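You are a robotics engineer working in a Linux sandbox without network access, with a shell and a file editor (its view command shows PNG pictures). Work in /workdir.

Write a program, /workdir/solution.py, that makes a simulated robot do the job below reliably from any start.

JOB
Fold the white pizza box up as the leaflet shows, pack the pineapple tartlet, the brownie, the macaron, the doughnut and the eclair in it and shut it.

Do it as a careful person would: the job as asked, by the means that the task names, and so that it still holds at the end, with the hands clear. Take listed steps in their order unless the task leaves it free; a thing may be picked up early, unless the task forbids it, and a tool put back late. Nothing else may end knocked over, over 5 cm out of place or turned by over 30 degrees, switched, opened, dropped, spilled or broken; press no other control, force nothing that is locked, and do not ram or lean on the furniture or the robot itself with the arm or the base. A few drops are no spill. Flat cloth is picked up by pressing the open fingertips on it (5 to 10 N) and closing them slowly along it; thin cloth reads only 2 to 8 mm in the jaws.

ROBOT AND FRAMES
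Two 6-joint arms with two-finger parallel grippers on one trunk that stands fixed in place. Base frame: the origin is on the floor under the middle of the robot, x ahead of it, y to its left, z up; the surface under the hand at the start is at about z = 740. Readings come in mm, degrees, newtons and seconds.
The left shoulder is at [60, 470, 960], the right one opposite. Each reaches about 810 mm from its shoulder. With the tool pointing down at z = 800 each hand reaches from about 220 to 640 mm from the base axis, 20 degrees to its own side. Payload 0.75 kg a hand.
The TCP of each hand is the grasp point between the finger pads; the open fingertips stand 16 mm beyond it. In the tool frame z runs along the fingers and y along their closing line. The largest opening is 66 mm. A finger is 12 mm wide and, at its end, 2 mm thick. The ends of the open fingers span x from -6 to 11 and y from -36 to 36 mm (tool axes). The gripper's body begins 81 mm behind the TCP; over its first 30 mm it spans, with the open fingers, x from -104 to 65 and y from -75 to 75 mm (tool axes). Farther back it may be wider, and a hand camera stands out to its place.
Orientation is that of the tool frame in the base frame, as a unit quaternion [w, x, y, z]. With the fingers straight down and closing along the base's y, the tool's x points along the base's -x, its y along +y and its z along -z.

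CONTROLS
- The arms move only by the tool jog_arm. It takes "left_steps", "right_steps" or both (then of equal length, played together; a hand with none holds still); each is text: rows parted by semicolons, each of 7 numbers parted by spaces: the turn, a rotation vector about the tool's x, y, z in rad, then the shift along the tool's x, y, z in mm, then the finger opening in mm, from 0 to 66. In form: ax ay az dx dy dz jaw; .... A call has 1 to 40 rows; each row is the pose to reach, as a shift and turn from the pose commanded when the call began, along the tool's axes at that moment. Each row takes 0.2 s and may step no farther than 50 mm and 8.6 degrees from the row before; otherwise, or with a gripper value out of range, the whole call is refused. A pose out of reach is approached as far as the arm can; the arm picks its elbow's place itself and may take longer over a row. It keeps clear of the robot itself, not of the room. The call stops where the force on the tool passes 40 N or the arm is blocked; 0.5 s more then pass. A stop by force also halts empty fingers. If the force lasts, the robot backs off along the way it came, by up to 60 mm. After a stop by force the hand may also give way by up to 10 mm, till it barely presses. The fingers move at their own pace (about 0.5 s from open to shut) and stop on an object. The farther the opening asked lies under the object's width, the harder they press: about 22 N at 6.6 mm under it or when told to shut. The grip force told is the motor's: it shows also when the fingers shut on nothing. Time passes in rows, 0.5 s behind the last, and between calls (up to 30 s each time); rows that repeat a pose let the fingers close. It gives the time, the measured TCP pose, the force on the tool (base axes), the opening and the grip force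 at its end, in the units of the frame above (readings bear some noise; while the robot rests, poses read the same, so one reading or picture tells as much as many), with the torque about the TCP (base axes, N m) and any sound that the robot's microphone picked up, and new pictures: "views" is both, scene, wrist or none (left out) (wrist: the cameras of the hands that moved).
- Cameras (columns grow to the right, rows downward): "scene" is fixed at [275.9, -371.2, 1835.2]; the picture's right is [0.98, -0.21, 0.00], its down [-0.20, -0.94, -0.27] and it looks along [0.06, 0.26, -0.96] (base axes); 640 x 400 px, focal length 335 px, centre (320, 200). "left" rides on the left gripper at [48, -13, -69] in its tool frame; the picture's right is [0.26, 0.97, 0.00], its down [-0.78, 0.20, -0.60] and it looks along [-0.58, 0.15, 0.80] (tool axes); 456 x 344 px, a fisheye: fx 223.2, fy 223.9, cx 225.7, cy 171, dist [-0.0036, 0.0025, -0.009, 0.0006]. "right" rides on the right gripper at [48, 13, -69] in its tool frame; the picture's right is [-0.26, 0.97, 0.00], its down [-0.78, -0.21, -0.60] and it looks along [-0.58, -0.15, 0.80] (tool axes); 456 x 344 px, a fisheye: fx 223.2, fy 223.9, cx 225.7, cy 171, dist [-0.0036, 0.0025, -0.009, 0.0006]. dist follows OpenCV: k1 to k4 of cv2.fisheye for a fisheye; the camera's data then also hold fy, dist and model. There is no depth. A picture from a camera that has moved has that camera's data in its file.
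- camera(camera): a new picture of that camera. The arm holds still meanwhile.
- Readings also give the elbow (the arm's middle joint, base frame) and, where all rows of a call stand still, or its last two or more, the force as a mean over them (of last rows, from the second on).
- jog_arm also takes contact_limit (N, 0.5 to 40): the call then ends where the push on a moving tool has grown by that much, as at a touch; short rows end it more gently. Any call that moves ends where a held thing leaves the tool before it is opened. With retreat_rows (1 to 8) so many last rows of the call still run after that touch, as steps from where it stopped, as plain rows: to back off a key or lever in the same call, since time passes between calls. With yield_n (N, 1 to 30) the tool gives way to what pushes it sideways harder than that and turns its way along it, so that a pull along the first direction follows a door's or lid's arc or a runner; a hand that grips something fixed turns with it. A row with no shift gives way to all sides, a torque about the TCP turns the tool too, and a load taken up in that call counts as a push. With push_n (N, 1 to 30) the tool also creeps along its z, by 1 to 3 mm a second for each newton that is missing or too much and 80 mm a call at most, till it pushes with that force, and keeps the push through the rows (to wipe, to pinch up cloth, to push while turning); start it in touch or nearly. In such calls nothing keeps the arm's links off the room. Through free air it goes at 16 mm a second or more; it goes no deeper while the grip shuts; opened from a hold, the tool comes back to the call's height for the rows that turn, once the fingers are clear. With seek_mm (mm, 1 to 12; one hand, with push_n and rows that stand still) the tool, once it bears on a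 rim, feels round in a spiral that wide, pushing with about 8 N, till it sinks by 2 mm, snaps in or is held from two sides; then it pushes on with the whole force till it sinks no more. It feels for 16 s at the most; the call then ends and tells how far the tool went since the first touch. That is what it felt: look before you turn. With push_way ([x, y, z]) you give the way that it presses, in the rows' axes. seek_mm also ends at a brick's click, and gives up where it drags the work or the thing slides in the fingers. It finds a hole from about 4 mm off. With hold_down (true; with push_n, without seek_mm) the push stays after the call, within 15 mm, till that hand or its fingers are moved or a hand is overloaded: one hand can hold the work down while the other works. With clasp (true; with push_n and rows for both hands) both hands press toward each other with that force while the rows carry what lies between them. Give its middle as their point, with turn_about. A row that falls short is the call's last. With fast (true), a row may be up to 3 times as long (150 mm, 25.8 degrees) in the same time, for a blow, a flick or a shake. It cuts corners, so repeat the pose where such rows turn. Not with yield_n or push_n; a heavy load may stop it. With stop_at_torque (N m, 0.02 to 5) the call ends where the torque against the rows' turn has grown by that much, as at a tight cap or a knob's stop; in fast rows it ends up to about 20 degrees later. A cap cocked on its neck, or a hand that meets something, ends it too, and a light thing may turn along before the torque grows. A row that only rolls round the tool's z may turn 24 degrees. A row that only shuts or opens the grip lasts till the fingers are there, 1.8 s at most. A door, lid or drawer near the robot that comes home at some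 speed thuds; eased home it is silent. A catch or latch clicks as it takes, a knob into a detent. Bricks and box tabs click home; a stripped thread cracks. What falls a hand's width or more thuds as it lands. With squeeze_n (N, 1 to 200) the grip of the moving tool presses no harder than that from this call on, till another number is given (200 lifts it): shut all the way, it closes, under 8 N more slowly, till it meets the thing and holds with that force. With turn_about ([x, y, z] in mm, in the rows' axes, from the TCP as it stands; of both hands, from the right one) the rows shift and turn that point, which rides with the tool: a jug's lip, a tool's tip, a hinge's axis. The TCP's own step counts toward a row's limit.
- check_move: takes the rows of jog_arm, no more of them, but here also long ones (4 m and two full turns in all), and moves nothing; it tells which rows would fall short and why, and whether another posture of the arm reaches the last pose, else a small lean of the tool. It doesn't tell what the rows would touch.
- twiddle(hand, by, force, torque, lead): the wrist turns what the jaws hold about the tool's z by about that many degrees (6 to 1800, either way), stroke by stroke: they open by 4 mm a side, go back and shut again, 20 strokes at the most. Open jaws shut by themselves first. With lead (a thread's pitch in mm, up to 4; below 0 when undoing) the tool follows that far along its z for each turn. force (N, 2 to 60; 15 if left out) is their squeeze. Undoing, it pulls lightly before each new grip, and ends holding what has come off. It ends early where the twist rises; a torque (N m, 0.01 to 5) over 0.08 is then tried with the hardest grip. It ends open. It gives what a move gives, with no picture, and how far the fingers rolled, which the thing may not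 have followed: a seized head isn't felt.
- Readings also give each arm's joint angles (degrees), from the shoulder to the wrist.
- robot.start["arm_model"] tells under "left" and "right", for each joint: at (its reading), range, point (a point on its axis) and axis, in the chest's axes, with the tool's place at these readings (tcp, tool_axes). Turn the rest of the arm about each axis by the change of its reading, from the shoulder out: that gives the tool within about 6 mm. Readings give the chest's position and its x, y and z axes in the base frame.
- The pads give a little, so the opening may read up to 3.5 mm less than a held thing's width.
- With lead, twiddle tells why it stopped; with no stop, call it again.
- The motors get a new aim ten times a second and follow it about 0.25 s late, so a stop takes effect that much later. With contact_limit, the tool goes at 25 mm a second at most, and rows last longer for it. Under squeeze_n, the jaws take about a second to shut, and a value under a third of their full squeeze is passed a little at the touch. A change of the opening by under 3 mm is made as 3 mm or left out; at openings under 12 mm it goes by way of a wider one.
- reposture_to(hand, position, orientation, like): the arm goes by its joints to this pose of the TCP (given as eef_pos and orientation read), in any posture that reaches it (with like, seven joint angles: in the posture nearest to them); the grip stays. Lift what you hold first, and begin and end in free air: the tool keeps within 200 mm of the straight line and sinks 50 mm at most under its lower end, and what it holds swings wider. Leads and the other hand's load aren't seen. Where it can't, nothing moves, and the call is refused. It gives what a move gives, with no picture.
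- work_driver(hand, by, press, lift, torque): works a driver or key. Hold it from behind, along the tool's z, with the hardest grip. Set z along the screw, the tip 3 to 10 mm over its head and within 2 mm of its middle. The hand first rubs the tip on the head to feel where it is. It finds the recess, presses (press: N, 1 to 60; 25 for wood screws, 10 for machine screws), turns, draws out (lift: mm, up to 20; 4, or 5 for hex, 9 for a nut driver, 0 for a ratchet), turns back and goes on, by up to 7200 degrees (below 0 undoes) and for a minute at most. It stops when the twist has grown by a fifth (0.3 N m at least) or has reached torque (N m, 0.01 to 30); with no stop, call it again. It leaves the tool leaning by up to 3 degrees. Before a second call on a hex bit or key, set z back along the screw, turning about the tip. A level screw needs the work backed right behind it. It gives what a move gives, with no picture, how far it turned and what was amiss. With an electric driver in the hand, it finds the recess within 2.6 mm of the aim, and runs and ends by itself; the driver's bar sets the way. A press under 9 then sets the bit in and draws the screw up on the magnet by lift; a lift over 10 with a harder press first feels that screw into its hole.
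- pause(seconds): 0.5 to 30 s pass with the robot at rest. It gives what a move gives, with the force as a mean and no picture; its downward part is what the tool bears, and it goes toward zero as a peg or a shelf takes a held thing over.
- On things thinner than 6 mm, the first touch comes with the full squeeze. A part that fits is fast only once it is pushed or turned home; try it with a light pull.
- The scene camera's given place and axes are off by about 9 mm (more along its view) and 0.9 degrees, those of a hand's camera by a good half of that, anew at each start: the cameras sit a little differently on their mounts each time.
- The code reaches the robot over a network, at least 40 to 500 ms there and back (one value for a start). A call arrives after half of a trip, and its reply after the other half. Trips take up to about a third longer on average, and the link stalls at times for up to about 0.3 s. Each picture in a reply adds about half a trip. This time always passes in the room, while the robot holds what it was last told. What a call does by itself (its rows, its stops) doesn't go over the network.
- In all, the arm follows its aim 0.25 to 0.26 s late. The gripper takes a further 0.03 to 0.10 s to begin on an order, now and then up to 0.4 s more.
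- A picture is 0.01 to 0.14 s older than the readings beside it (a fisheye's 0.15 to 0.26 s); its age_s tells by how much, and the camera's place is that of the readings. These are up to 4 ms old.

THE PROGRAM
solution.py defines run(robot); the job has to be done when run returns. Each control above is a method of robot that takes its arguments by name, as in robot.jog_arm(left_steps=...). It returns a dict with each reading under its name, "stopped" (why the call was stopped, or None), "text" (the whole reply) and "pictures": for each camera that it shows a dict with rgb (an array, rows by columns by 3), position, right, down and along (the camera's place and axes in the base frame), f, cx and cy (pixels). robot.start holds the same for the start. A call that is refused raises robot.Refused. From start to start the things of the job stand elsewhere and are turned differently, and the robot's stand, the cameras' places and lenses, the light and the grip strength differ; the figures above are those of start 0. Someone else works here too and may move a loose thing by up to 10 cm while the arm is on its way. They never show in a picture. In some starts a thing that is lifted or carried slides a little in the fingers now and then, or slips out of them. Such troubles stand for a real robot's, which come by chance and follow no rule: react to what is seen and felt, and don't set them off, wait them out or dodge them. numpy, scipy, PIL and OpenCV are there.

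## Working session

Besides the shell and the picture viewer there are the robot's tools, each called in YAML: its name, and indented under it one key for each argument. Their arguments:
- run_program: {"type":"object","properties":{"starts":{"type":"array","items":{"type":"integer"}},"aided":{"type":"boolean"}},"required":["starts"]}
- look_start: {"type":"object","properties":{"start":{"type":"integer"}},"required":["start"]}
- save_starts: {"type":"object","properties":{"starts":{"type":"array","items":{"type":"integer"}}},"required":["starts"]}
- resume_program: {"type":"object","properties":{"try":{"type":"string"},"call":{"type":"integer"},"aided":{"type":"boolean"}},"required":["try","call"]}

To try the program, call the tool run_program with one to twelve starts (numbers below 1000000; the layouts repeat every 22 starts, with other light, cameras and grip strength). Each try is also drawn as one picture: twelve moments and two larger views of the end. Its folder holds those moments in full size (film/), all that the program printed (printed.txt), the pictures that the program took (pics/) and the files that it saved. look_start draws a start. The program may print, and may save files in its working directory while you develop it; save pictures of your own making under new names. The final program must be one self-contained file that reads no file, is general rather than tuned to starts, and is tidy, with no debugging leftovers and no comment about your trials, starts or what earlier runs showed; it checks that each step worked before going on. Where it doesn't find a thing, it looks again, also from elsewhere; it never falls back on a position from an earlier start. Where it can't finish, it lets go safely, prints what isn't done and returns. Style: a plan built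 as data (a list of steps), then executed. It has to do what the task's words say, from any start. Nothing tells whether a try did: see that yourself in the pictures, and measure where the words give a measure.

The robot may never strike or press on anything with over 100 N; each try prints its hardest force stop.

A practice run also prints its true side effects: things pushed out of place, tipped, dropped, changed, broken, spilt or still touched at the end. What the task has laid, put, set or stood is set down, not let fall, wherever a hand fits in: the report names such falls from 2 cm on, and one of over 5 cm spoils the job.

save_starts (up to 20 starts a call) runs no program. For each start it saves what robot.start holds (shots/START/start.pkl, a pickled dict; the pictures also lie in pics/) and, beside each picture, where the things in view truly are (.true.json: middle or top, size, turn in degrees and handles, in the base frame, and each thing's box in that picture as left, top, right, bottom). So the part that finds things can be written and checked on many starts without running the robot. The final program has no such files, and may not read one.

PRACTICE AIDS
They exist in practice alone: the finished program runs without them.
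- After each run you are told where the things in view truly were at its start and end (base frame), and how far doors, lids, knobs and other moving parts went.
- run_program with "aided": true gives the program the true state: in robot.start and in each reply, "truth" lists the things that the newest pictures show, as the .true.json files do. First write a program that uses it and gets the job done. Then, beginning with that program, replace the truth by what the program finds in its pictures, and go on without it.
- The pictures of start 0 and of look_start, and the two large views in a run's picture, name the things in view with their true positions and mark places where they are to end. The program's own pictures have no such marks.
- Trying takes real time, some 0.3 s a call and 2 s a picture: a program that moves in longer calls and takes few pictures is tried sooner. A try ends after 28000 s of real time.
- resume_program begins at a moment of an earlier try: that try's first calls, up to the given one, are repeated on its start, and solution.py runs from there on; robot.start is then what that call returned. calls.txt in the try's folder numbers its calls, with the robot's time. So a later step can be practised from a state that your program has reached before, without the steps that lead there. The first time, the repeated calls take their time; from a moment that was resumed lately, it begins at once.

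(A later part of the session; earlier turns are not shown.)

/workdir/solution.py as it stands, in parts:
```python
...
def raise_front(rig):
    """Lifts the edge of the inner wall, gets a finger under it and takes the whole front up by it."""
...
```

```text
truly, at the start (base frame, mm): white pizza box middle [420.0, -80.0, 741.0], turned -164.0 degrees; pineapple tartlet middle [509.0, 272.0, 756.0], turned 10.0 degrees; white pizza box inside top [421.0, -81.0, 743.0], turned -164.0 degrees; brownie middle [408.0, 254.0, 755.0], turned 22.0 degrees; macaron middle [500.0, 353.0, 756.0], turned 10.0 degrees; doughnut middle [478.0, 429.0, 754.0], turned 10.0 degrees; eclair middle [388.0, 375.0, 755.0], turned 18.0 degrees; white pizza box right front ear middle [262.0, 13.0, 741.0], turned to -0.0 degrees (shut 90.0, open 0.0); white pizza box front wall middle [384.0, 47.0, 741.0], turned to -0.0 degrees (shut 90.0, open 0.0); white pizza box wall top middle [376.0, 75.0, 741.0], turned to -0.0 degrees (shut 90.0, open 0.0); white pizza box inner wall middle [368.0, 102.0, 741.0], turned to 0.0 degrees (shut 90.0, open 0.0); white pizza box right side middle [298.0, -115.0, 741.0], turned to 0.0 degrees (shut 90.0, open 0.0); baking tray middle [445.0, 340.0, 746.0], turned 10.0 degrees; white pizza box left front ear middle [506.0, 82.0, 741.0], turned to -0.0 degrees (shut 90.0, open 0.0); white pizza box right back ear middle [334.0, -241.0, 741.0], turned to 0.0 degrees (shut 90.0, open 0.0); white pizza box left side middle [543.0, -45.0, 741.0], turned to 0.0 degrees (shut 90.0, open 0.0)
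truly, at the end (base frame, mm): white pizza box inside top [419.0, 5.0, 743.0], turned 177.0 degrees; white pizza box wall top middle [424.0, 110.0, 793.0], turned to 81.6 degrees (shut 90.0, open 0.0); white pizza box front wall middle [424.0, 114.0, 767.0], turned to 89.5 degrees (shut 90.0, open 0.0); white pizza box inner wall middle [424.0, 107.0, 768.0], turned to 97.5 degrees (shut 90.0, open 0.0); baking tray middle [445.0, 340.0, 746.0], turned 10.0 degrees; white pizza box back wall middle [413.0, -100.0, 767.0], turned to 89.6 degrees (shut 90.0, open 0.0); white pizza box lid middle [419.0, 2.0, 789.0], turned to 92.2 degrees (shut 90.0, open 0.0); white pizza box right lid wing middle [323.0, 9.0, 769.0], turned to 93.9 degrees (shut 90.0, open 0.0); white pizza box right side middle [318.0, 12.0, 767.0], turned to 90.9 degrees (shut 90.0, open 0.0); white pizza box left side middle [520.0, 2.0, 767.0], turned to 90.1 degrees (shut 90.0, open 0.0); leaflet middle [723.0, 223.0, 873.0], turned -97.0 degrees
truly, parts that move: white pizza box right front ear turns from 90 (shut) to 0 (open) degrees: -0 at the start, -69.6 to 171.2 on the way, 89.6 at the end; white pizza box front wall turns from 90 (shut) to 0 (open) degrees: -0 at the start, -0.1 to 90.5 on the way, 89.5 at the end; white pizza box wall top turns from 90 (shut) to 0 (open) degrees: -0 at the start, -0 to 97.3 on the way, 81.6 at the end; white pizza box inner wall turns from 90 (shut) to 0 (open) degrees: 0 at the start, -1.5 to 99 on the way, 97.5 at the end; white pizza box right side turns from 90 (shut) to 0 (open) degrees: 0 at the start, 0 to 158.4 on the way, 90.9 at the end; white pizza box left front ear turns from 90 (shut) to 0 (open) degrees: -0 at the start, -56.5 to 171.6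 on the way, 89.6 at the end; white pizza box right back ear turns from 90 (shut) to 0 (open) degrees: 0 at the start, -69.5 to 167.7 on the way, 89.6 at the end; white pizza box left side turns from 90 (shut) to 0 (open) degrees: 0 at the start, 0 to 154.7 on the way, 90.1 at the end
Trouble with "fold the near wing of the lid": stopped in row 7 (right hand): the force on the tool passed its limit at 42 N (the readings are from after the stop); the commanded pose is now the measured one
The box is folded, packed and shut.

start 26: the program ran to its end; ended at 1067 s after 463 calls; force stops 1, the hardest at 40 N; side effects: none; picture: runs/067_start26/film.png
truly, at the start (base frame, mm): white pizza box middle [383.0, -135.0, 741.0], turned 151.0 degrees; pineapple tartlet middle [483.0, 260.0, 756.0], turned 17.0 degrees; white pizza box inside top [382.0, -137.0, 743.0], turned 151.0 degrees; brownie middle [386.0, 230.0, 755.0], turned 29.0 degrees; macaron middle [465.0, 339.0, 756.0], turned 17.0 degrees; doughnut middle [434.0, 412.0, 754.0], turned 17.0 degrees; eclair middle [351.0, 348.0, 755.0], turned 25.0 degrees; white pizza box right front ear middle [336.0, 42.0, 741.0], turned to 0.0 degrees (shut 90.0, open 0.0); white pizza box front wall middle [447.0, -20.0, 741.0], turned to -0.0 degrees (shut 90.0, open 0.0); white pizza box right side middle [272.0, -73.0, 741.0], turned to 0.0 degrees (shut 90.0, open 0.0); white pizza box wall top middle [461.0, 5.0, 741.0], turned to -0.0 degrees (shut 90.0, open 0.0); white pizza box inner wall middle [475.0, 30.0, 741.0], turned to 0.0 degrees (shut 90.0, open 0.0); baking tray middle [413.0, 320.0, 746.0], turned 17.0 degrees; white pizza box left front ear middle [558.0, -82.0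, 741.0], turned to -0.0 degrees (shut 90.0, open 0.0); white pizza box left side middle [494.0, -197.0, 741.0], turned to 0.0 degrees (shut 90.0, open 0.0); white pizza box right back ear middle [208.0, -189.0, 741.0], turned to 0.0 degrees (shut 90.0, open 0.0)
truly, at the end (base frame, mm): white pizza box middle [422.0, 13.0, 741.0], turned 175.0 degrees; pineapple tartlet middle [483.0, 260.0, 756.0], turned 17.0 degrees; white pizza box inside top [422.0, 11.0, 743.0], turned 175.0 degrees; brownie middle [386.0, 230.0, 755.0], turned 29.0 degrees; macaron middle [465.0, 339.0, 756.0], turned 17.0 degrees; doughnut middle [434.0, 412.0, 754.0], turned 17.0 degrees; eclair middle [351.0, 348.0, 755.0], turned 25.0 degrees; white pizza box wall top middle [430.0, 116.0, 793.0], turned to 82.3 degrees (shut 90.0, open 0.0); white pizza box lid middle [401.0, -245.0, 741.0], turned to -0.0 degrees (shut 90.0, open 0.0); white pizza box front wall middle [430.0, 119.0, 767.0], turned to 89.5 degrees (shut 90.0, open 0.0); white pizza box inner wall middle [430.0, 112.0, 768.0], turned to 96.8 degrees (shut 90.0, open 0.0); white pizza box right lid wing middle [305.0, -241.0, 762.0], turned to 93.9 degrees (shut 90.0, open 0.0); baking tray middle [413.0, 320.0, 746.0], turned 17.0 degrees; white pizza box left lid wing middle [517.0, -258.0, 742.0], turned to 0.1 degrees (shut 90.0, open 0.0); white pizza box lid flap middle [391.0, -368.0, 742.0], turned to 0.1 degrees (shut 90.0, open 0.0); white pizza box back wall middle [411.0, -119.0, 741.0], turned to 0.0 degrees (shut 90.0, open 0.0)
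truly, parts that move: white pizza box right front ear turns from 90 (shut) to 0 (open) degrees: 0 at the start, -72.2 to 169.8 on the way, 89.6 at the end; white pizza box front wall turns from 90 (shut) to 0 (open) degrees: -0 at the start, -0.1 to 90.5 on the way, 89.5 at the end; white pizza box right side turns from 90 (shut) to 0 (open) degrees: 0 at the start, 0 to 159.2 on the way, 91.1 at the end; white pizza box wall top turns from 90 (shut) to 0 (open) degrees: -0 at the start, -0.8 to 97.6 on the way, 82.3 at the end; white pizza box inner wall turns from 90 (shut) to 0 (open) degrees: 0 at the start, -0.4 to 99.7 on the way, 96.8 at the end; white pizza box left front ear turns from 90 (shut) to 0 (open) degrees: -0 at the start, -73 to 167.9 on the way, 89.6 at the end; white pizza box left side turns from 90 (shut) to 0 (open) degrees: 0 at the start, 0 to 159.5 on the way, 90.4 at the end; white pizza box right back ear turns from 90 (shut) to 0 (open) degrees: 0 at the start, -72.2 to 168.3 on the way, 89 at the end
Trouble with "fold up the far side wall": the box does not come to its place
Trouble with "fold up the front wall": stopped in row 6 (left hand): the force on the tool passed its limit at 40 N (the readings are from after the stop); the commanded pose is now the measured one
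Trouble with "fold the far wing of the lid": the flap does not rise
Trouble with "fold the far wing of the lid": the flap does not rise
Trouble with "fold the far wing of the lid": the flap does not rise
Trouble with "fold the far wing of the lid": the flap does not rise
Not done: fold the far wing of the lid; fold the lip of the lid; look over the flaps; lift the lid off the table; fold up the back wall with the lid; find the pastries; pack the pineapple tartlet; pack the brownie; pack the macaron; pack the doughnut; pack the eclair; look over the packed box; shut the lid

start 27: the program ran to its end; ended at 816 s after 316 calls; force stops 0; side effects: none; picture: runs/067_start27/film.png
truly, at the start (base frame, mm): white pizza box middle [423.0, -127.0, 741.0], turned 156.0 degrees; pineapple tartlet middle [267.0, 257.0, 756.0], turned -90.0 degrees; white pizza box inside top [422.0, -129.0, 743.0], turned 156.0 degrees; brownie middle [267.0, 359.0, 755.0], turned -78.0 degrees; macaron middle [348.0, 251.0, 756.0], turned -90.0 degrees; doughnut middle [427.0, 259.0, 754.0], turned -90.0 degrees; eclair middle [390.0, 357.0, 755.0], turned -82.0 degrees; white pizza box right side middle [307.0, -75.0, 741.0], turned to 0.0 degrees (shut 90.0, open 0.0); white pizza box right front ear middle [361.0, 46.0, 741.0], turned to -0.0 degrees (shut 90.0, open 0.0); baking tray middle [345.0, 307.0, 746.0], turned -90.0 degrees; white pizza box front wall middle [477.0, -6.0, 741.0], turned to -0.0 degrees (shut 90.0, open 0.0); white pizza box right back ear middle [253.0, -195.0, 741.0], turned to 0.0 degrees (shut 90.0, open 0.0); white pizza box wall top middle [489.0, 20.0, 741.0], turned to -0.0 degrees (shut 90.0, open 0.0); white pizza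 box inner wall middle [501.0, 46.0, 741.0], turned to 0.0 degrees (shut 90.0, open 0.0); white pizza box back wall middle [369.0, -248.0, 741.0], turned to -0.0 degrees (shut 90.0, open 0.0); white pizza box left side middle [539.0, -179.0, 741.0], turned to 0.0 degrees (shut 90.0, open 0.0)
truly, at the end (base frame, mm): white pizza box wall top middle [420.0, 115.0, 793.0], turned to 81.0 degrees (shut 90.0, open 0.0); white pizza box front wall middle [421.0, 118.0, 767.0], turned to 89.5 degrees (shut 90.0, open 0.0); white pizza box inner wall middle [420.0, 111.0, 768.0], turned to 98.1 degrees (shut 90.0, open 0.0); baking tray middle [345.0, 307.0, 746.0], turned -90.0 degrees; white pizza box back wall middle [409.0, -95.0, 767.0], turned to 90.2 degrees (shut 90.0, open 0.0); white pizza box lid middle [415.0, 7.0, 789.0], turned to 91.7 degrees (shut 90.0, open 0.0); white pizza box right side middle [314.0, 17.0, 767.0], turned to 91.3 degrees (shut 90.0, open 0.0); white pizza box left side middle [516.0, 6.0, 767.0], turned to 91.3 degrees (shut 90.0, open 0.0); leaflet middle [698.0, 183.0, 873.0], turned -84.0 degrees
truly, parts that move: white pizza box right side turns from 90 (shut) to 0 (open) degrees: 0 at the start, 0 to 158.9 on the way, 91.3 at the end; white pizza box right front ear turns from 90 (shut) to 0 (open) degrees: -0 at the start, -36.6 to 170.1 on the way, 89.6 at the end; white pizza box front wall turns from 90 (shut) to 0 (open) degrees: -0 at the start, -0.2 to 89.6 on the way, 89.5 at the end; white pizza box right back ear turns from 90 (shut) to 0 (open) degrees: 0 at the start, -71.4 to 170.6 on the way, 91.5 at the end; white pizza box wall top turns from 90 (shut) to 0 (open) degrees: -0 at the start, -0 to 97.7 on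 the way, 81 at the end; white pizza box inner wall turns from 90 (shut) to 0 (open) degrees: 0 at the start, -1.5 to 99.7 on the way, 98.1 at the end; white pizza box back wall turns from 90 (shut) to 0 (open) degrees: -0 at the start, -0.2 to 90.5 on the way, 90.2 at the end; white pizza box left side turns from 90 (shut) to 0 (open) degrees: 0 at the start, 0 to 160.8 on the way, 91.3 at the end
The box is folded, packed and shut.

start 28: the program ran to its end; ended at 985 s after 353 calls; force stops 1, the hardest at 40 N; side effects: none; picture: runs/067_start28/film.png
truly, at the start (base frame, mm): white pizza box middle [371.0, -109.0, 741.0], turned -177.0 degrees; pineapple tartlet middle [319.0, 292.0, 756.0], turned -105.0 degrees; white pizza box inside top [371.0, -110.0, 743.0], turned -177.0 degrees; brownie middle [346.0, 390.0, 755.0], turned -93.0 degrees; macaron middle [395.0, 264.0, 756.0], turned -105.0 degrees; doughnut middle [473.0, 251.0, 754.0], turned -105.0 degrees; eclair middle [464.0, 355.0, 755.0], turned -97.0 degrees; white pizza box right front ear middle [237.0, 17.0, 741.0], turned to -0.0 degrees (shut 90.0, open 0.0); white pizza box front wall middle [364.0, 24.0, 741.0], turned to -0.0 degrees (shut 90.0, open 0.0); white pizza box wall top middle [362.0, 52.0, 741.0], turned to -0.0 degrees (shut 90.0, open 0.0); white pizza box inner wall middle [361.0, 81.0, 741.0], turned to 0.0 degrees (shut 90.0, open 0.0); white pizza box right side middle [244.0, -115.0, 741.0], turned to 0.0 degrees (shut 90.0, open 0.0); white pizza box left front ear middle [491.0, 31.0, 741.0], turned to -0.0 degrees (shut 90.0, open 0.0); baking tray middle [407.0, 319.0, 746.0], turned -105.0 degrees; white pizza box left side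 middle [498.0, -102.0, 741.0], turned to 0.0 degrees (shut 90.0, open 0.0); white pizza box right back ear middle [251.0, -247.0, 741.0], turned to 0.0 degrees (shut 90.0, open 0.0)
truly, at the end (base frame, mm): white pizza box inside top [418.0, 9.0, 743.0], turned 177.0 degrees; white pizza box wall top middle [423.0, 114.0, 793.0], turned to 85.6 degrees (shut 90.0, open 0.0); white pizza box front wall middle [424.0, 117.0, 767.0], turned to 89.5 degrees (shut 90.0, open 0.0); white pizza box inner wall middle [423.0, 110.0, 768.0], turned to 93.6 degrees (shut 90.0, open 0.0); baking tray middle [407.0, 319.0, 746.0], turned -105.0 degrees; white pizza box back wall middle [412.0, -96.0, 767.0], turned to 90.1 degrees (shut 90.0, open 0.0); white pizza box lid middle [418.0, 6.0, 789.0], turned to 91.7 degrees (shut 90.0, open 0.0); white pizza box right side middle [317.0, 16.0, 767.0], turned to 91.3 degrees (shut 90.0, open 0.0); white pizza box left side middle [519.0, 5.0, 767.0], turned to 90.8 degrees (shut 90.0, open 0.0); leaflet middle [733.0, 136.0, 873.0], turned -95.0 degrees
truly, parts that move: white pizza box right front ear turns from 90 (shut) to 0 (open) degrees: -0 at the start, -66.6 to 172 on the way, 89.6 at the end; white pizza box front wall turns from 90 (shut) to 0 (open) degrees: -0 at the start, -0.1 to 90.5 on the way, 89.5 at the end; white pizza box wall top turns from 90 (shut) to 0 (open) degrees: -0 at the start, -0 to 97.9 on the way, 85.6 at the end; white pizza box inner wall turns from 90 (shut) to 0 (open) degrees: 0 at the start, 0 to 99.4 on the way, 93.6 at the end; white pizza box right side turns from 90 (shut) to 0 (open) degrees: 0 at the start, 0 to 157.6 on the way, 91.3 at the end; white pizza box left front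 ear turns from 90 (shut) to 0 (open) degrees: -0 at the start, -70.3 to 167 on the way, 89.6 at the end; white pizza box left side turns from 90 (shut) to 0 (open) degrees: 0 at the start, 0 to 158.7 on the way, 90.8 at the end; white pizza box right back ear turns from 90 (shut) to 0 (open) degrees: 0 at the start, -66.5 to 171 on the way, 92.3 at the end
Trouble with "fold up the near side wall": stopped in row 7 (right hand): the force on the tool passed its limit at 40 N (the readings are from after the stop); the commanded pose is now the measured one
The box is folded, packed and shut.

start 29: the program ran to its end; ended at 829 s after 357 calls; force stops 0; side effects: none; picture: runs/067_start29/film.png
truly, at the start (base frame, mm): white pizza box middle [410.0, -76.0, 741.0], turned 152.0 degrees; pineapple tartlet middle [351.0, 369.0, 756.0], turned -161.0 degrees; white pizza box inside top [409.0, -77.0, 743.0], turned 152.0 degrees; brownie middle [448.0, 402.0, 755.0], turned -149.0 degrees; macaron middle [372.0, 291.0, 756.0], turned -161.0 degrees; doughnut middle [405.0, 218.0, 754.0], turned -161.0 degrees; eclair middle [486.0, 285.0, 755.0], turned -153.0 degrees; white pizza box right side middle [298.0, -15.0, 741.0], turned to 0.0 degrees (shut 90.0, open 0.0); white pizza box right back ear middle [236.0, -131.0, 741.0], turned to 0.0 degrees (shut 90.0, open 0.0); white pizza box right front ear middle [361.0, 101.0, 741.0], turned to 0.0 degrees (shut 90.0, open 0.0); baking tray middle [424.0, 312.0, 746.0], turned -161.0 degrees; white pizza box back wall middle [347.0, -192.0, 741.0], turned to -0.0 degrees (shut 90.0, open 0.0); white pizza box front wall middle [473.0, 41.0, 741.0], turned to -0.0 degrees (shut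 90.0, open 0.0); white pizza box wall top middle [487.0, 66.0, 741.0], turned to -0.0 degrees (shut 90.0, open 0.0); white pizza box inner wall middle [500.0, 91.0, 741.0], turned to 0.0 degrees (shut 90.0, open 0.0); white pizza box right lid wing middle [182.0, -251.0, 741.0], turned to 0.0 degrees (shut 90.0, open 0.0)
truly, at the end (base frame, mm): white pizza box inside top [412.0, 12.0, 743.0], turned -180.0 degrees; white pizza box wall top middle [412.0, 117.0, 793.0], turned to 81.1 degrees (shut 90.0, open 0.0); white pizza box front wall middle [412.0, 121.0, 767.0], turned to 89.5 degrees (shut 90.0, open 0.0); white pizza box inner wall middle [412.0, 114.0, 768.0], turned to 98.0 degrees (shut 90.0, open 0.0); baking tray middle [424.0, 311.0, 746.0], turned -161.0 degrees; white pizza box back wall middle [413.0, -93.0, 767.0], turned to 90.0 degrees (shut 90.0, open 0.0); white pizza box lid middle [412.0, 9.0, 789.0], turned to 91.9 degrees (shut 90.0, open 0.0); white pizza box right lid wing middle [316.0, 12.0, 769.0], turned to 93.2 degrees (shut 90.0, open 0.0); white pizza box right side middle [311.0, 14.0, 767.0], turned to 91.2 degrees (shut 90.0, open 0.0); white pizza box left side middle [513.0, 14.0, 767.0], turned to 91.1 degrees (shut 90.0, open 0.0); leaflet middle [724.0, 240.0, 873.0], turned -96.0 degrees
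truly, parts that move: white pizza box right side turns from 90 (shut) to 0 (open) degrees: 0 at the start, 0 to 158.7 on the way, 91.2 at the end; white pizza box right back ear turns from 90 (shut) to 0 (open) degrees: 0 at the start, -70.7 to 169.8 on the way, 89.6 at the end; white pizza box right front ear turns from 90 (shut) to 0 (open) degrees: 0 at the start, -70.8 to 169.9 on the way, 89.6 at the end; white pizza box back wall turns from 90 (shut) to 0 (open) degrees: -0 at the start, -0.2 to 90.5 on the way, 90 at the end; white pizza box front wall turns from 90 (shut) to 0 (open) degrees: -0 at the start, -0.1 to 90.5 on the way, 89.5 at the end; white pizza box wall top turns from 90 (shut) to 0 (open) degrees: -0 at the start, -0 to 98.4 on the way, 81.1 at the end; white pizza box inner wall turns from 90 (shut) to 0 (open) degrees: 0 at the start, 0 to 99.8 on the way, 98 at the end; white pizza box right lid wing turns from 90 (shut) to 0 (open) degrees: 0 at the start, 0 to 172 on the way, 93.2 at the end
The box is folded, packed and shut.

start 30: the program ran to its end; ended at 835 s after 339 calls; force stops 0; side effects: none; picture: runs/067_start30/film.png
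truly, at the start (base frame, mm): white pizza box middle [409.0, -105.0, 741.0], turned 142.0 degrees; pineapple tartlet middle [312.0, 332.0, 756.0], turned -138.0 degrees; white pizza box inside top [408.0, -106.0, 743.0], turned 142.0 degrees; brownie middle [387.0, 401.0, 755.0], turned -126.0 degrees; macaron middle [362.0, 268.0, 756.0], turned -138.0 degrees; doughnut middle [421.0, 215.0, 754.0], turned -138.0 degrees; eclair middle [469.0, 309.0, 755.0], turned -130.0 degrees; white pizza box right side middle [309.0, -26.0, 741.0], turned to 0.0 degrees (shut 90.0, open 0.0); baking tray middle [401.0, 308.0, 746.0], turned -138.0 degrees; white pizza box right front ear middle [392.0, 78.0, 741.0], turned to 0.0 degrees (shut 90.0, open 0.0); white pizza box front wall middle [491.0, -1.0, 741.0], turned to -0.0 degrees (shut 90.0, open 0.0); white pizza box right back ear middle [228.0, -129.0, 741.0], turned to 0.0 degrees (shut 90.0, open 0.0); white pizza box wall top middle [509.0, 22.0, 741.0], turned to -0.0 degrees (shut 90.0, open 0.0); white pizza box back wall middle [327.0, -208.0, 741.0], turned to -0.0 degrees (shut 90.0, open 0.0); white pizza box inner wall middle [527.0, 44.0, 741.0], turned to 0.0 degrees (shut 90.0, open 0.0); white pizza box left side middle [509.0, -184.0, 741.0], turned to 0.0 degrees (shut 90.0, open 0.0)
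truly, at the end (base frame, mm): white pizza box wall top middle [412.0, 112.0, 793.0], turned to 82.8 degrees (shut 90.0, open 0.0); white pizza box front wall middle [412.0, 115.0, 767.0], turned to 89.5 degrees (shut 90.0, open 0.0); white pizza box inner wall middle [412.0, 108.0, 768.0], turned to 96.4 degrees (shut 90.0, open 0.0); baking tray middle [401.0, 308.0, 746.0], turned -138.0 degrees; white pizza box back wall middle [409.0, -98.0, 767.0], turned to 90.1 degrees (shut 90.0, open 0.0); white pizza box lid middle [410.0, 4.0, 789.0], turned to 91.8 degrees (shut 90.0, open 0.0); white pizza box right lid wing middle [315.0, 8.0, 769.0], turned to 94.7 degrees (shut 90.0, open 0.0); white pizza box right side middle [309.0, 10.0, 767.0], turned to 90.0 degrees (shut 90.0, open 0.0); white pizza box left side middle [512.0, 7.0, 767.0], turned to 90.6 degrees (shut 90.0, open 0.0); leaflet middle [720.0, 177.0, 873.0], turned -82.0 degrees
truly, parts that move: white pizza box right side turns from 90 (shut) to 0 (open) degrees: 0 at the start, 0 to 152.8 on the way, 90 at the end; white pizza box right front ear turns from 90 (shut) to 0 (open) degrees: 0 at the start, -51 to 168 on the way, 89.6 at the end; white pizza box front wall turns from 90 (shut) to 0 (open) degrees: -0 at the start, -0.1 to 90.5 on the way, 89.5 at the end; white pizza box right back ear turns from 90 (shut) to 0 (open) degrees: 0 at the start, -51 to 168.2 on the way, 90 at the end; white pizza box wall top turns from 90 (shut) to 0 (open) degrees: -0 at the start, -0 to 96.3 on the way, 82.8 at the end; white pizza box back wall turns from 90 (shut) to 0 (open) degrees: -0 at the start, -0.2 to 90.5 on the way, 90.1 at the end; white pizza box inner wall turns from 90 (shut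) to 0 (open) degrees: 0 at the start, 0 to 100 on the way, 96.4 at the end; white pizza box left side turns from 90 (shut) to 0 (open) degrees: 0 at the start, 0 to 158.7 on the way, 90.6 at the end
The box is folded, packed and shut.

start 31: the program ran to its end; ended at 835 s after 325 calls; force stops 0; side effects: none; picture: runs/067_start31/film.png
truly, at the start (base frame, mm): white pizza box middle [496.0, -24.0, 741.0], turned -173.0 degrees; pineapple tartlet middle [490.0, 360.0, 756.0], turned 89.0 degrees; white pizza box inside top [496.0, -26.0, 743.0], turned -173.0 degrees; brownie middle [489.0, 258.0, 755.0], turned 101.0 degrees; macaron middle [409.0, 367.0, 756.0], turned 89.0 degrees; doughnut middle [330.0, 359.0, 754.0], turned 89.0 degrees; eclair middle [366.0, 261.0, 755.0], turned 97.0 degrees; white pizza box right side middle [370.0, -41.0, 741.0], turned to 0.0 degrees (shut 90.0, open 0.0); white pizza box right front ear middle [353.0, 91.0, 741.0], turned to -0.0 degrees (shut 90.0, open 0.0); white pizza box right back ear middle [387.0, -171.0, 741.0], turned to 0.0 degrees (shut 90.0, open 0.0); white pizza box front wall middle [479.0, 107.0, 741.0], turned to -0.0 degrees (shut 90.0, open 0.0); white pizza box back wall middle [513.0, -156.0, 741.0], turned to -0.0 degrees (shut 90.0, open 0.0); white pizza box wall top middle [475.0, 135.0, 741.0], turned to -0.0 degrees (shut 90.0, open 0.0); white pizza box inner wall middle [472.0, 164.0, 741.0], turned to 0.0 degrees (shut 90.0, open 0.0); baking tray middle [411.0, 311.0, 746.0], turned 89.0 degrees; white pizza box left side middle [622.0, -8.0, 741.0], turned to 0.0 degrees (shut 90.0, open 0.0)
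truly, at the end (base frame, mm): white pizza box inside top [423.0, 10.0, 743.0], turned 180.0 degrees; white pizza box wall top middle [423.0, 115.0, 793.0], turned to 83.4 degrees (shut 90.0, open 0.0); white pizza box front wall middle [423.0, 118.0, 767.0], turned to 89.5 degrees (shut 90.0, open 0.0); white pizza box inner wall middle [423.0, 111.0, 768.0], turned to 95.8 degrees (shut 90.0, open 0.0); baking tray middle [411.0, 311.0, 746.0], turned 89.0 degrees; white pizza box back wall middle [423.0, -95.0, 767.0], turned to 90.0 degrees (shut 90.0, open 0.0); white pizza box lid middle [423.0, 6.0, 789.0], turned to 91.9 degrees (shut 90.0, open 0.0); white pizza box right side middle [322.0, 12.0, 767.0], turned to 91.1 degrees (shut 90.0, open 0.0); white pizza box left side middle [524.0, 11.0, 767.0], turned to 90.3 degrees (shut 90.0, open 0.0); leaflet middle [782.0, 196.0, 873.0], turned -77.0 degrees
truly, parts that move: white pizza box right side turns from 90 (shut) to 0 (open) degrees: 0 at the start, 0 to 158.7 on the way, 91.1 at the end; white pizza box right front ear turns from 90 (shut) to 0 (open) degrees: -0 at the start, -70.6 to 169.6 on the way, 89.6 at the end; white pizza box right back ear turns from 90 (shut) to 0 (open) degrees: 0 at the start, -70.6 to 170.5 on the way, 89.9 at the end; white pizza box front wall turns from 90 (shut) to 0 (open) degrees: -0 at the start, -0.1 to 90.5 on the way, 89.5 at the end; white pizza box back wall turns from 90 (shut) to 0 (open) degrees: -0 at the start, -0 to 90.5 on the way, 90 at the end; white pizza box wall top turns from 90 (shut) to 0 (open) degrees: -0 at the start, -0 to 98.6 on the way, 83.4 at the end; white pizza box inner wall turns from 90 (shut) to 0 (open) degrees: 0 at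 the start, -0.1 to 99.5 on the way, 95.8 at the end; white pizza box left side turns from 90 (shut) to 0 (open) degrees: 0 at the start, 0 to 159.6 on the way, 90.3 at the end
The box is folded, packed and shut.

start 32: the program ran to its end; ended at 861 s after 355 calls; force stops 1, the hardest at 41 N; side effects: none; picture: runs/067_start32/film.png
truly, at the start (base frame, mm): white pizza box middle [426.0, -47.0, 741.0], turned 176.0 degrees; pineapple tartlet middle [353.0, 271.0, 756.0], turned -76.0 degrees; white pizza box inside top [426.0, -49.0, 743.0], turned 176.0 degrees; brownie middle [329.0, 370.0, 755.0], turned -64.0 degrees; macaron middle [433.0, 284.0, 756.0], turned -76.0 degrees; doughnut middle [508.0, 310.0, 754.0], turned -76.0 degrees; eclair middle [449.0, 397.0, 755.0], turned -68.0 degrees; white pizza box right side middle [299.0, -37.0, 741.0], turned to 0.0 degrees (shut 90.0, open 0.0); baking tray middle [417.0, 338.0, 746.0], turned -76.0 degrees; white pizza box right front ear middle [310.0, 95.0, 741.0], turned to -0.0 degrees (shut 90.0, open 0.0); white pizza box right back ear middle [289.0, -169.0, 741.0], turned to 0.0 degrees (shut 90.0, open 0.0); white pizza box front wall middle [436.0, 85.0, 741.0], turned to -0.0 degrees (shut 90.0, open 0.0); white pizza box wall top middle [439.0, 113.0, 741.0], turned to -0.0 degrees (shut 90.0, open 0.0); white pizza box back wall middle [416.0, -179.0, 741.0], turned to -0.0 degrees (shut 90.0, open 0.0); white pizza box inner wall middle [441.0, 142.0, 741.0], turned to 0.0 degrees (shut 90.0, open 0.0); white pizza box left side middle [553.0, -57.0, 741.0], turned to 0.0 degrees (shut 90.0, open 0.0)
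truly, at the end (base frame, mm): white pizza box inside top [411.0, 8.0, 743.0], turned 180.0 degrees; white pizza box wall top middle [412.0, 113.0, 793.0], turned to 82.4 degrees (shut 90.0, open 0.0); white pizza box front wall middle [412.0, 116.0, 767.0], turned to 89.5 degrees (shut 90.0, open 0.0); white pizza box inner wall middle [412.0, 109.0, 768.0], turned to 96.7 degrees (shut 90.0, open 0.0); baking tray middle [417.0, 338.0, 746.0], turned -76.0 degrees; white pizza box back wall middle [411.0, -97.0, 767.0], turned to 90.3 degrees (shut 90.0, open 0.0); white pizza box lid middle [411.0, 5.0, 789.0], turned to 91.6 degrees (shut 90.0, open 0.0); white pizza box right side middle [310.0, 10.0, 767.0], turned to 91.2 degrees (shut 90.0, open 0.0); white pizza box left side middle [512.0, 9.0, 767.0], turned to 91.2 degrees (shut 90.0, open 0.0); leaflet middle [708.0, 260.0, 873.0], turned -86.0 degrees
truly, parts that move: white pizza box right side turns from 90 (shut) to 0 (open) degrees: 0 at the start, 0 to 158.1 on the way, 91.2 at the end; white pizza box right front ear turns from 90 (shut) to 0 (open) degrees: -0 at the start, -68.8 to 170.5 on the way, 89.6 at the end; white pizza box right back ear turns from 90 (shut) to 0 (open) degrees: 0 at the start, -68.8 to 169.1 on the way, 89.8 at the end; white pizza box front wall turns from 90 (shut) to 0 (open) degrees: -0 at the start, -0.2 to 90.5 on the way, 89.5 at the end; white pizza box wall top turns from 90 (shut) to 0 (open) degrees: -0 at the start, -0 to 97.9 on the way, 82.4 at the end; white pizza box back wall turns from 90 (shut) to 0 (open) degrees: -0 at the start, -0.1 to 90.5 on the way, 90.3 at the end; white pizza box inner wall turns from 90 (shut) to 0 (open) degrees: 0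 at the start, 0 to 99.3 on the way, 96.7 at the end; white pizza box left side turns from 90 (shut) to 0 (open) degrees: 0 at the start, 0 to 160.1 on the way, 91.2 at the end
Trouble with "fold up the near side wall": stopped in row 7 (right hand): the force on the tool passed its limit at 41 N (the readings are from after the stop); the commanded pose is now the measured one
The box is folded, packed and shut.

start 33: the program ran to its end; ended at 928 s after 381 calls; force stops 1, the hardest at 40 N; side effects: none; picture: runs/067_start33/film.png
truly, at the start (base frame, mm): white pizza box middle [420.0, -24.0, 741.0], turned -175.0 degrees; pineapple tartlet middle [354.0, 276.0, 756.0], turned -95.0 degrees; white pizza box inside top [420.0, -26.0, 743.0], turned -175.0 degrees; brownie middle [363.0, 378.0, 755.0], turned -83.0 degrees; macaron middle [434.0, 263.0, 756.0], turned -95.0 degrees; doughnut middle [513.0, 264.0, 754.0], turned -95.0 degrees; eclair middle [485.0, 365.0, 755.0], turned -87.0 degrees; baking tray middle [436.0, 319.0, 746.0], turned -95.0 degrees; white pizza box right side middle [293.0, -35.0, 741.0], turned to 0.0 degrees (shut 90.0, open 0.0); white pizza box right front ear middle [282.0, 97.0, 741.0], turned to -0.0 degrees (shut 90.0, open 0.0); white pizza box inner wall middle [403.0, 165.0, 741.0], turned to 0.0 degrees (shut 90.0, open 0.0); white pizza box right back ear middle [304.0, -166.0, 741.0], turned to 0.0 degrees (shut 90.0, open 0.0); white pizza box front wall middle [408.0, 108.0, 741.0], turned to -0.0 degrees (shut 90.0, open 0.0); white pizza box wall top middle [406.0, 137.0, 741.0], turned to -0.0 degrees (shut 90.0, open 0.0); white pizza box back wall middle [431.0, -156.0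, 741.0], turned to -0.0 degrees (shut 90.0, open 0.0); leaflet middle [707.0, 218.0, 873.0], turned -88.0 degrees
truly, at the end (base frame, mm): white pizza box inside top [412.0, 12.0, 743.0], turned 179.0 degrees; white pizza box wall top middle [413.0, 117.0, 793.0], turned to 81.8 degrees (shut 90.0, open 0.0); white pizza box front wall middle [413.0, 121.0, 767.0], turned to 89.5 degrees (shut 90.0, open 0.0); white pizza box inner wall middle [413.0, 114.0, 768.0], turned to 97.3 degrees (shut 90.0, open 0.0); baking tray middle [436.0, 319.0, 746.0], turned -95.0 degrees; white pizza box back wall middle [411.0, -93.0, 767.0], turned to 89.1 degrees (shut 90.0, open 0.0); white pizza box lid middle [412.0, 8.0, 789.0], turned to 92.8 degrees (shut 90.0, open 0.0); white pizza box right side middle [311.0, 15.0, 767.0], turned to 91.2 degrees (shut 90.0, open 0.0); white pizza box right lid wing middle [316.0, 12.0, 769.0], turned to 93.8 degrees (shut 90.0, open 0.0); white pizza box left side middle [513.0, 13.0, 767.0], turned to 91.2 degrees (shut 90.0, open 0.0); leaflet middle [707.0, 218.0, 873.0], turned -88.0 degrees
truly, parts that move: white pizza box right side turns from 90 (shut) to 0 (open) degrees: 0 at the start, 0 to 158.8 on the way, 91.2 at the end; white pizza box right front ear turns from 90 (shut) to 0 (open) degrees: -0 at the start, -71.2 to 171.3 on the way, 89.6 at the end; white pizza box inner wall turns from 90 (shut) to 0 (open) degrees: 0 at the start, 0 to 99.6 on the way, 97.3 at the end; white pizza box right back ear turns from 90 (shut) to 0 (open) degrees: 0 at the start, -71.2 to 169.4 on the way, 89.6 at the end; white pizza box front wall turns from 90 (shut) to 0 (open) degrees: -0 at the start, -0.1 to 90.4 on the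 way, 89.5 at the end; white pizza box wall top turns from 90 (shut) to 0 (open) degrees: -0 at the start, -0 to 98.5 on the way, 81.8 at the end; white pizza box back wall turns from 90 (shut) to 0 (open) degrees: -0 at the start, -0.1 to 90.5 on the way, 89.1 at the end; white pizza box right lid wing turns from 90 (shut) to 0 (open) degrees: 0 at the start, 0 to 172 on the way, 93.8 at the end
Trouble with "fold up the far side wall": stopped in row 12 (left hand): the force on the tool passed its limit at 40 N (the readings are from after the stop); the commanded pose is now the measured one
The box is folded, packed and shut.
```

```bash
cd /workdir
cp solution.py /tmp/solution_067.py; cp -r core /tmp/core_067; ls runs/067_start26 | head; ls runs/067_start26/pics | wc -l; sed -n '200,260p' runs/067_start26/calls.txt | cut -c1-150
```

```text
calls.txt
film
film.png
pics
printed.txt
solution.py
298
200 447.4 s jog_arm
201 449.2 s jog_arm
202 452.6 s jog_arm
203 454.0 s jog_arm
204 458.8 s jog_arm
205 462.7 s jog_arm
206 462.8 s camera
207 463.0 s camera
208 466.0 s jog_arm
209 470.5 s jog_arm
210 474.3 s jog_arm
211 474.4 s camera
212 474.6 s camera
213 476.8 s jog_arm
214 479.6 s jog_arm
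215 482.1 s jog_arm
216 484.9 s jog_arm
217 485.0 s camera
218 485.2 s camera
219 488.5 s jog_arm
220 488.7 s camera
221 488.9 s camera
222 492.8 s jog_arm
223 500.1 s jog_arm
224 500.2 s camera
225 503.6 s jog_arm
226 505.4 s jog_arm
227 510.0 s jog_arm
228 513.9 s jog_arm
229 514.0 s camera
230 517.4 s jog_arm
231 519.1 s jog_arm
232 522.5 s jog_arm
233 526.7 s jog_arm
234 526.8 s camera
235 533.5 s jog_arm
236 536.7 s jog_arm
237 536.8 s camera
238 544.3 s jog_arm
239 544.4 s camera
240 547.7 s jog_arm
241 549.7 s jog_arm
242 554.3 s jog_arm
243 558.4 s jog_arm
244 558.5 s camera
245 561.9 s jog_arm
246 564.0 s jog_arm
247 568.0 s jog_arm
248 572.1 s jog_arm
249 572.2 s camera
250 575.7 s jog_arm
251 577.7 s jog_arm
252 582.5 s jog_arm
253 586.5 s jog_arm
254 586.6 s camera
255 590.2 s jog_arm
256 592.3 s jog_arm
257 597.2 s jog_arm
258 601.3 s jog_arm
259 601.4 s camera
260 604.8 s jog_arm
```

View /workdir/runs/067_start26/film.png

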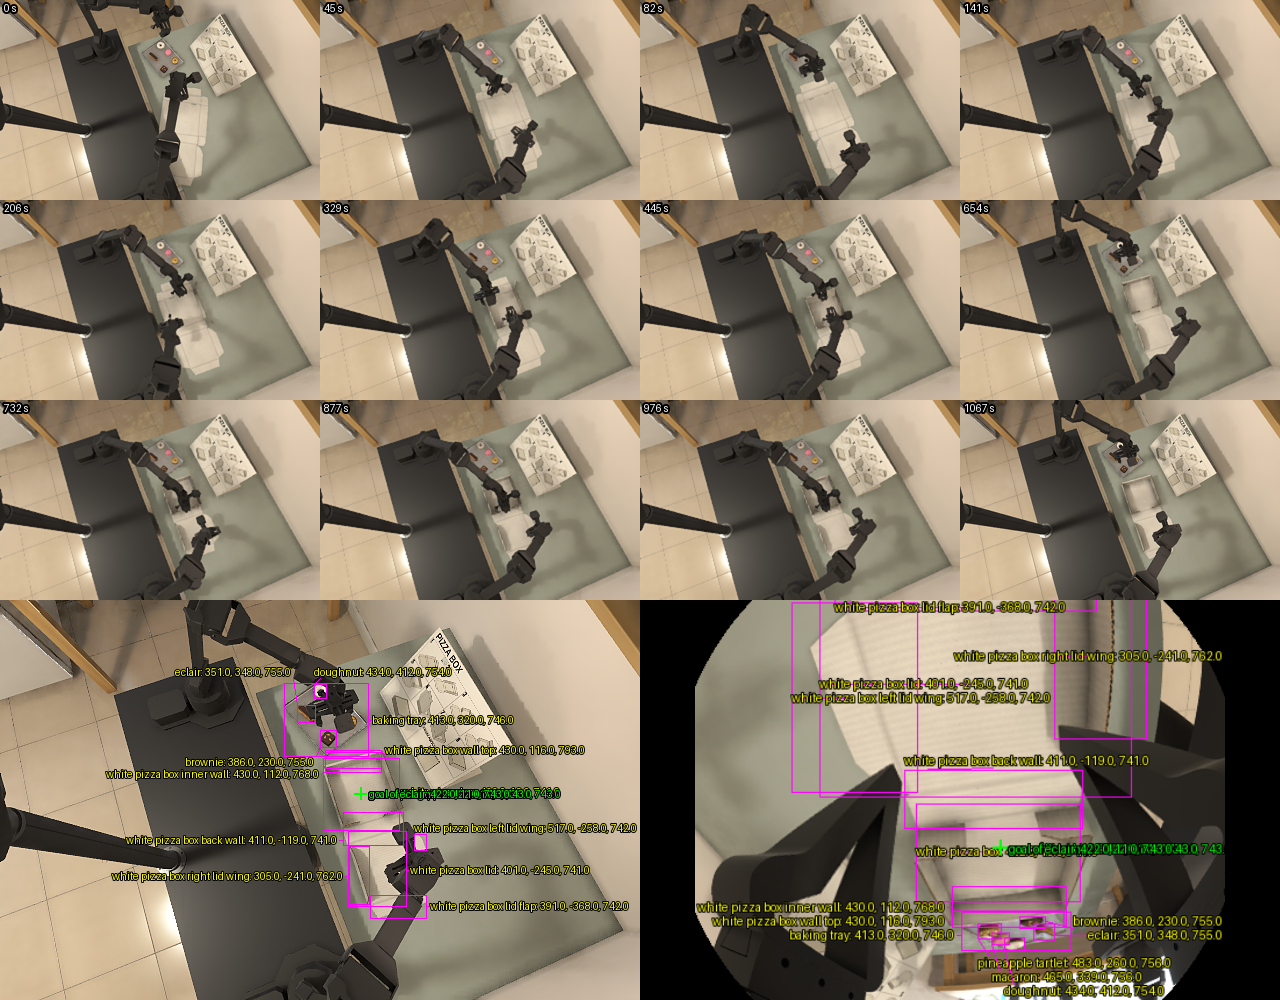

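```bash
cd /workdir && python build.py dev "stop=lip of" fails=3
```

```text
1990 lines; long: []
```

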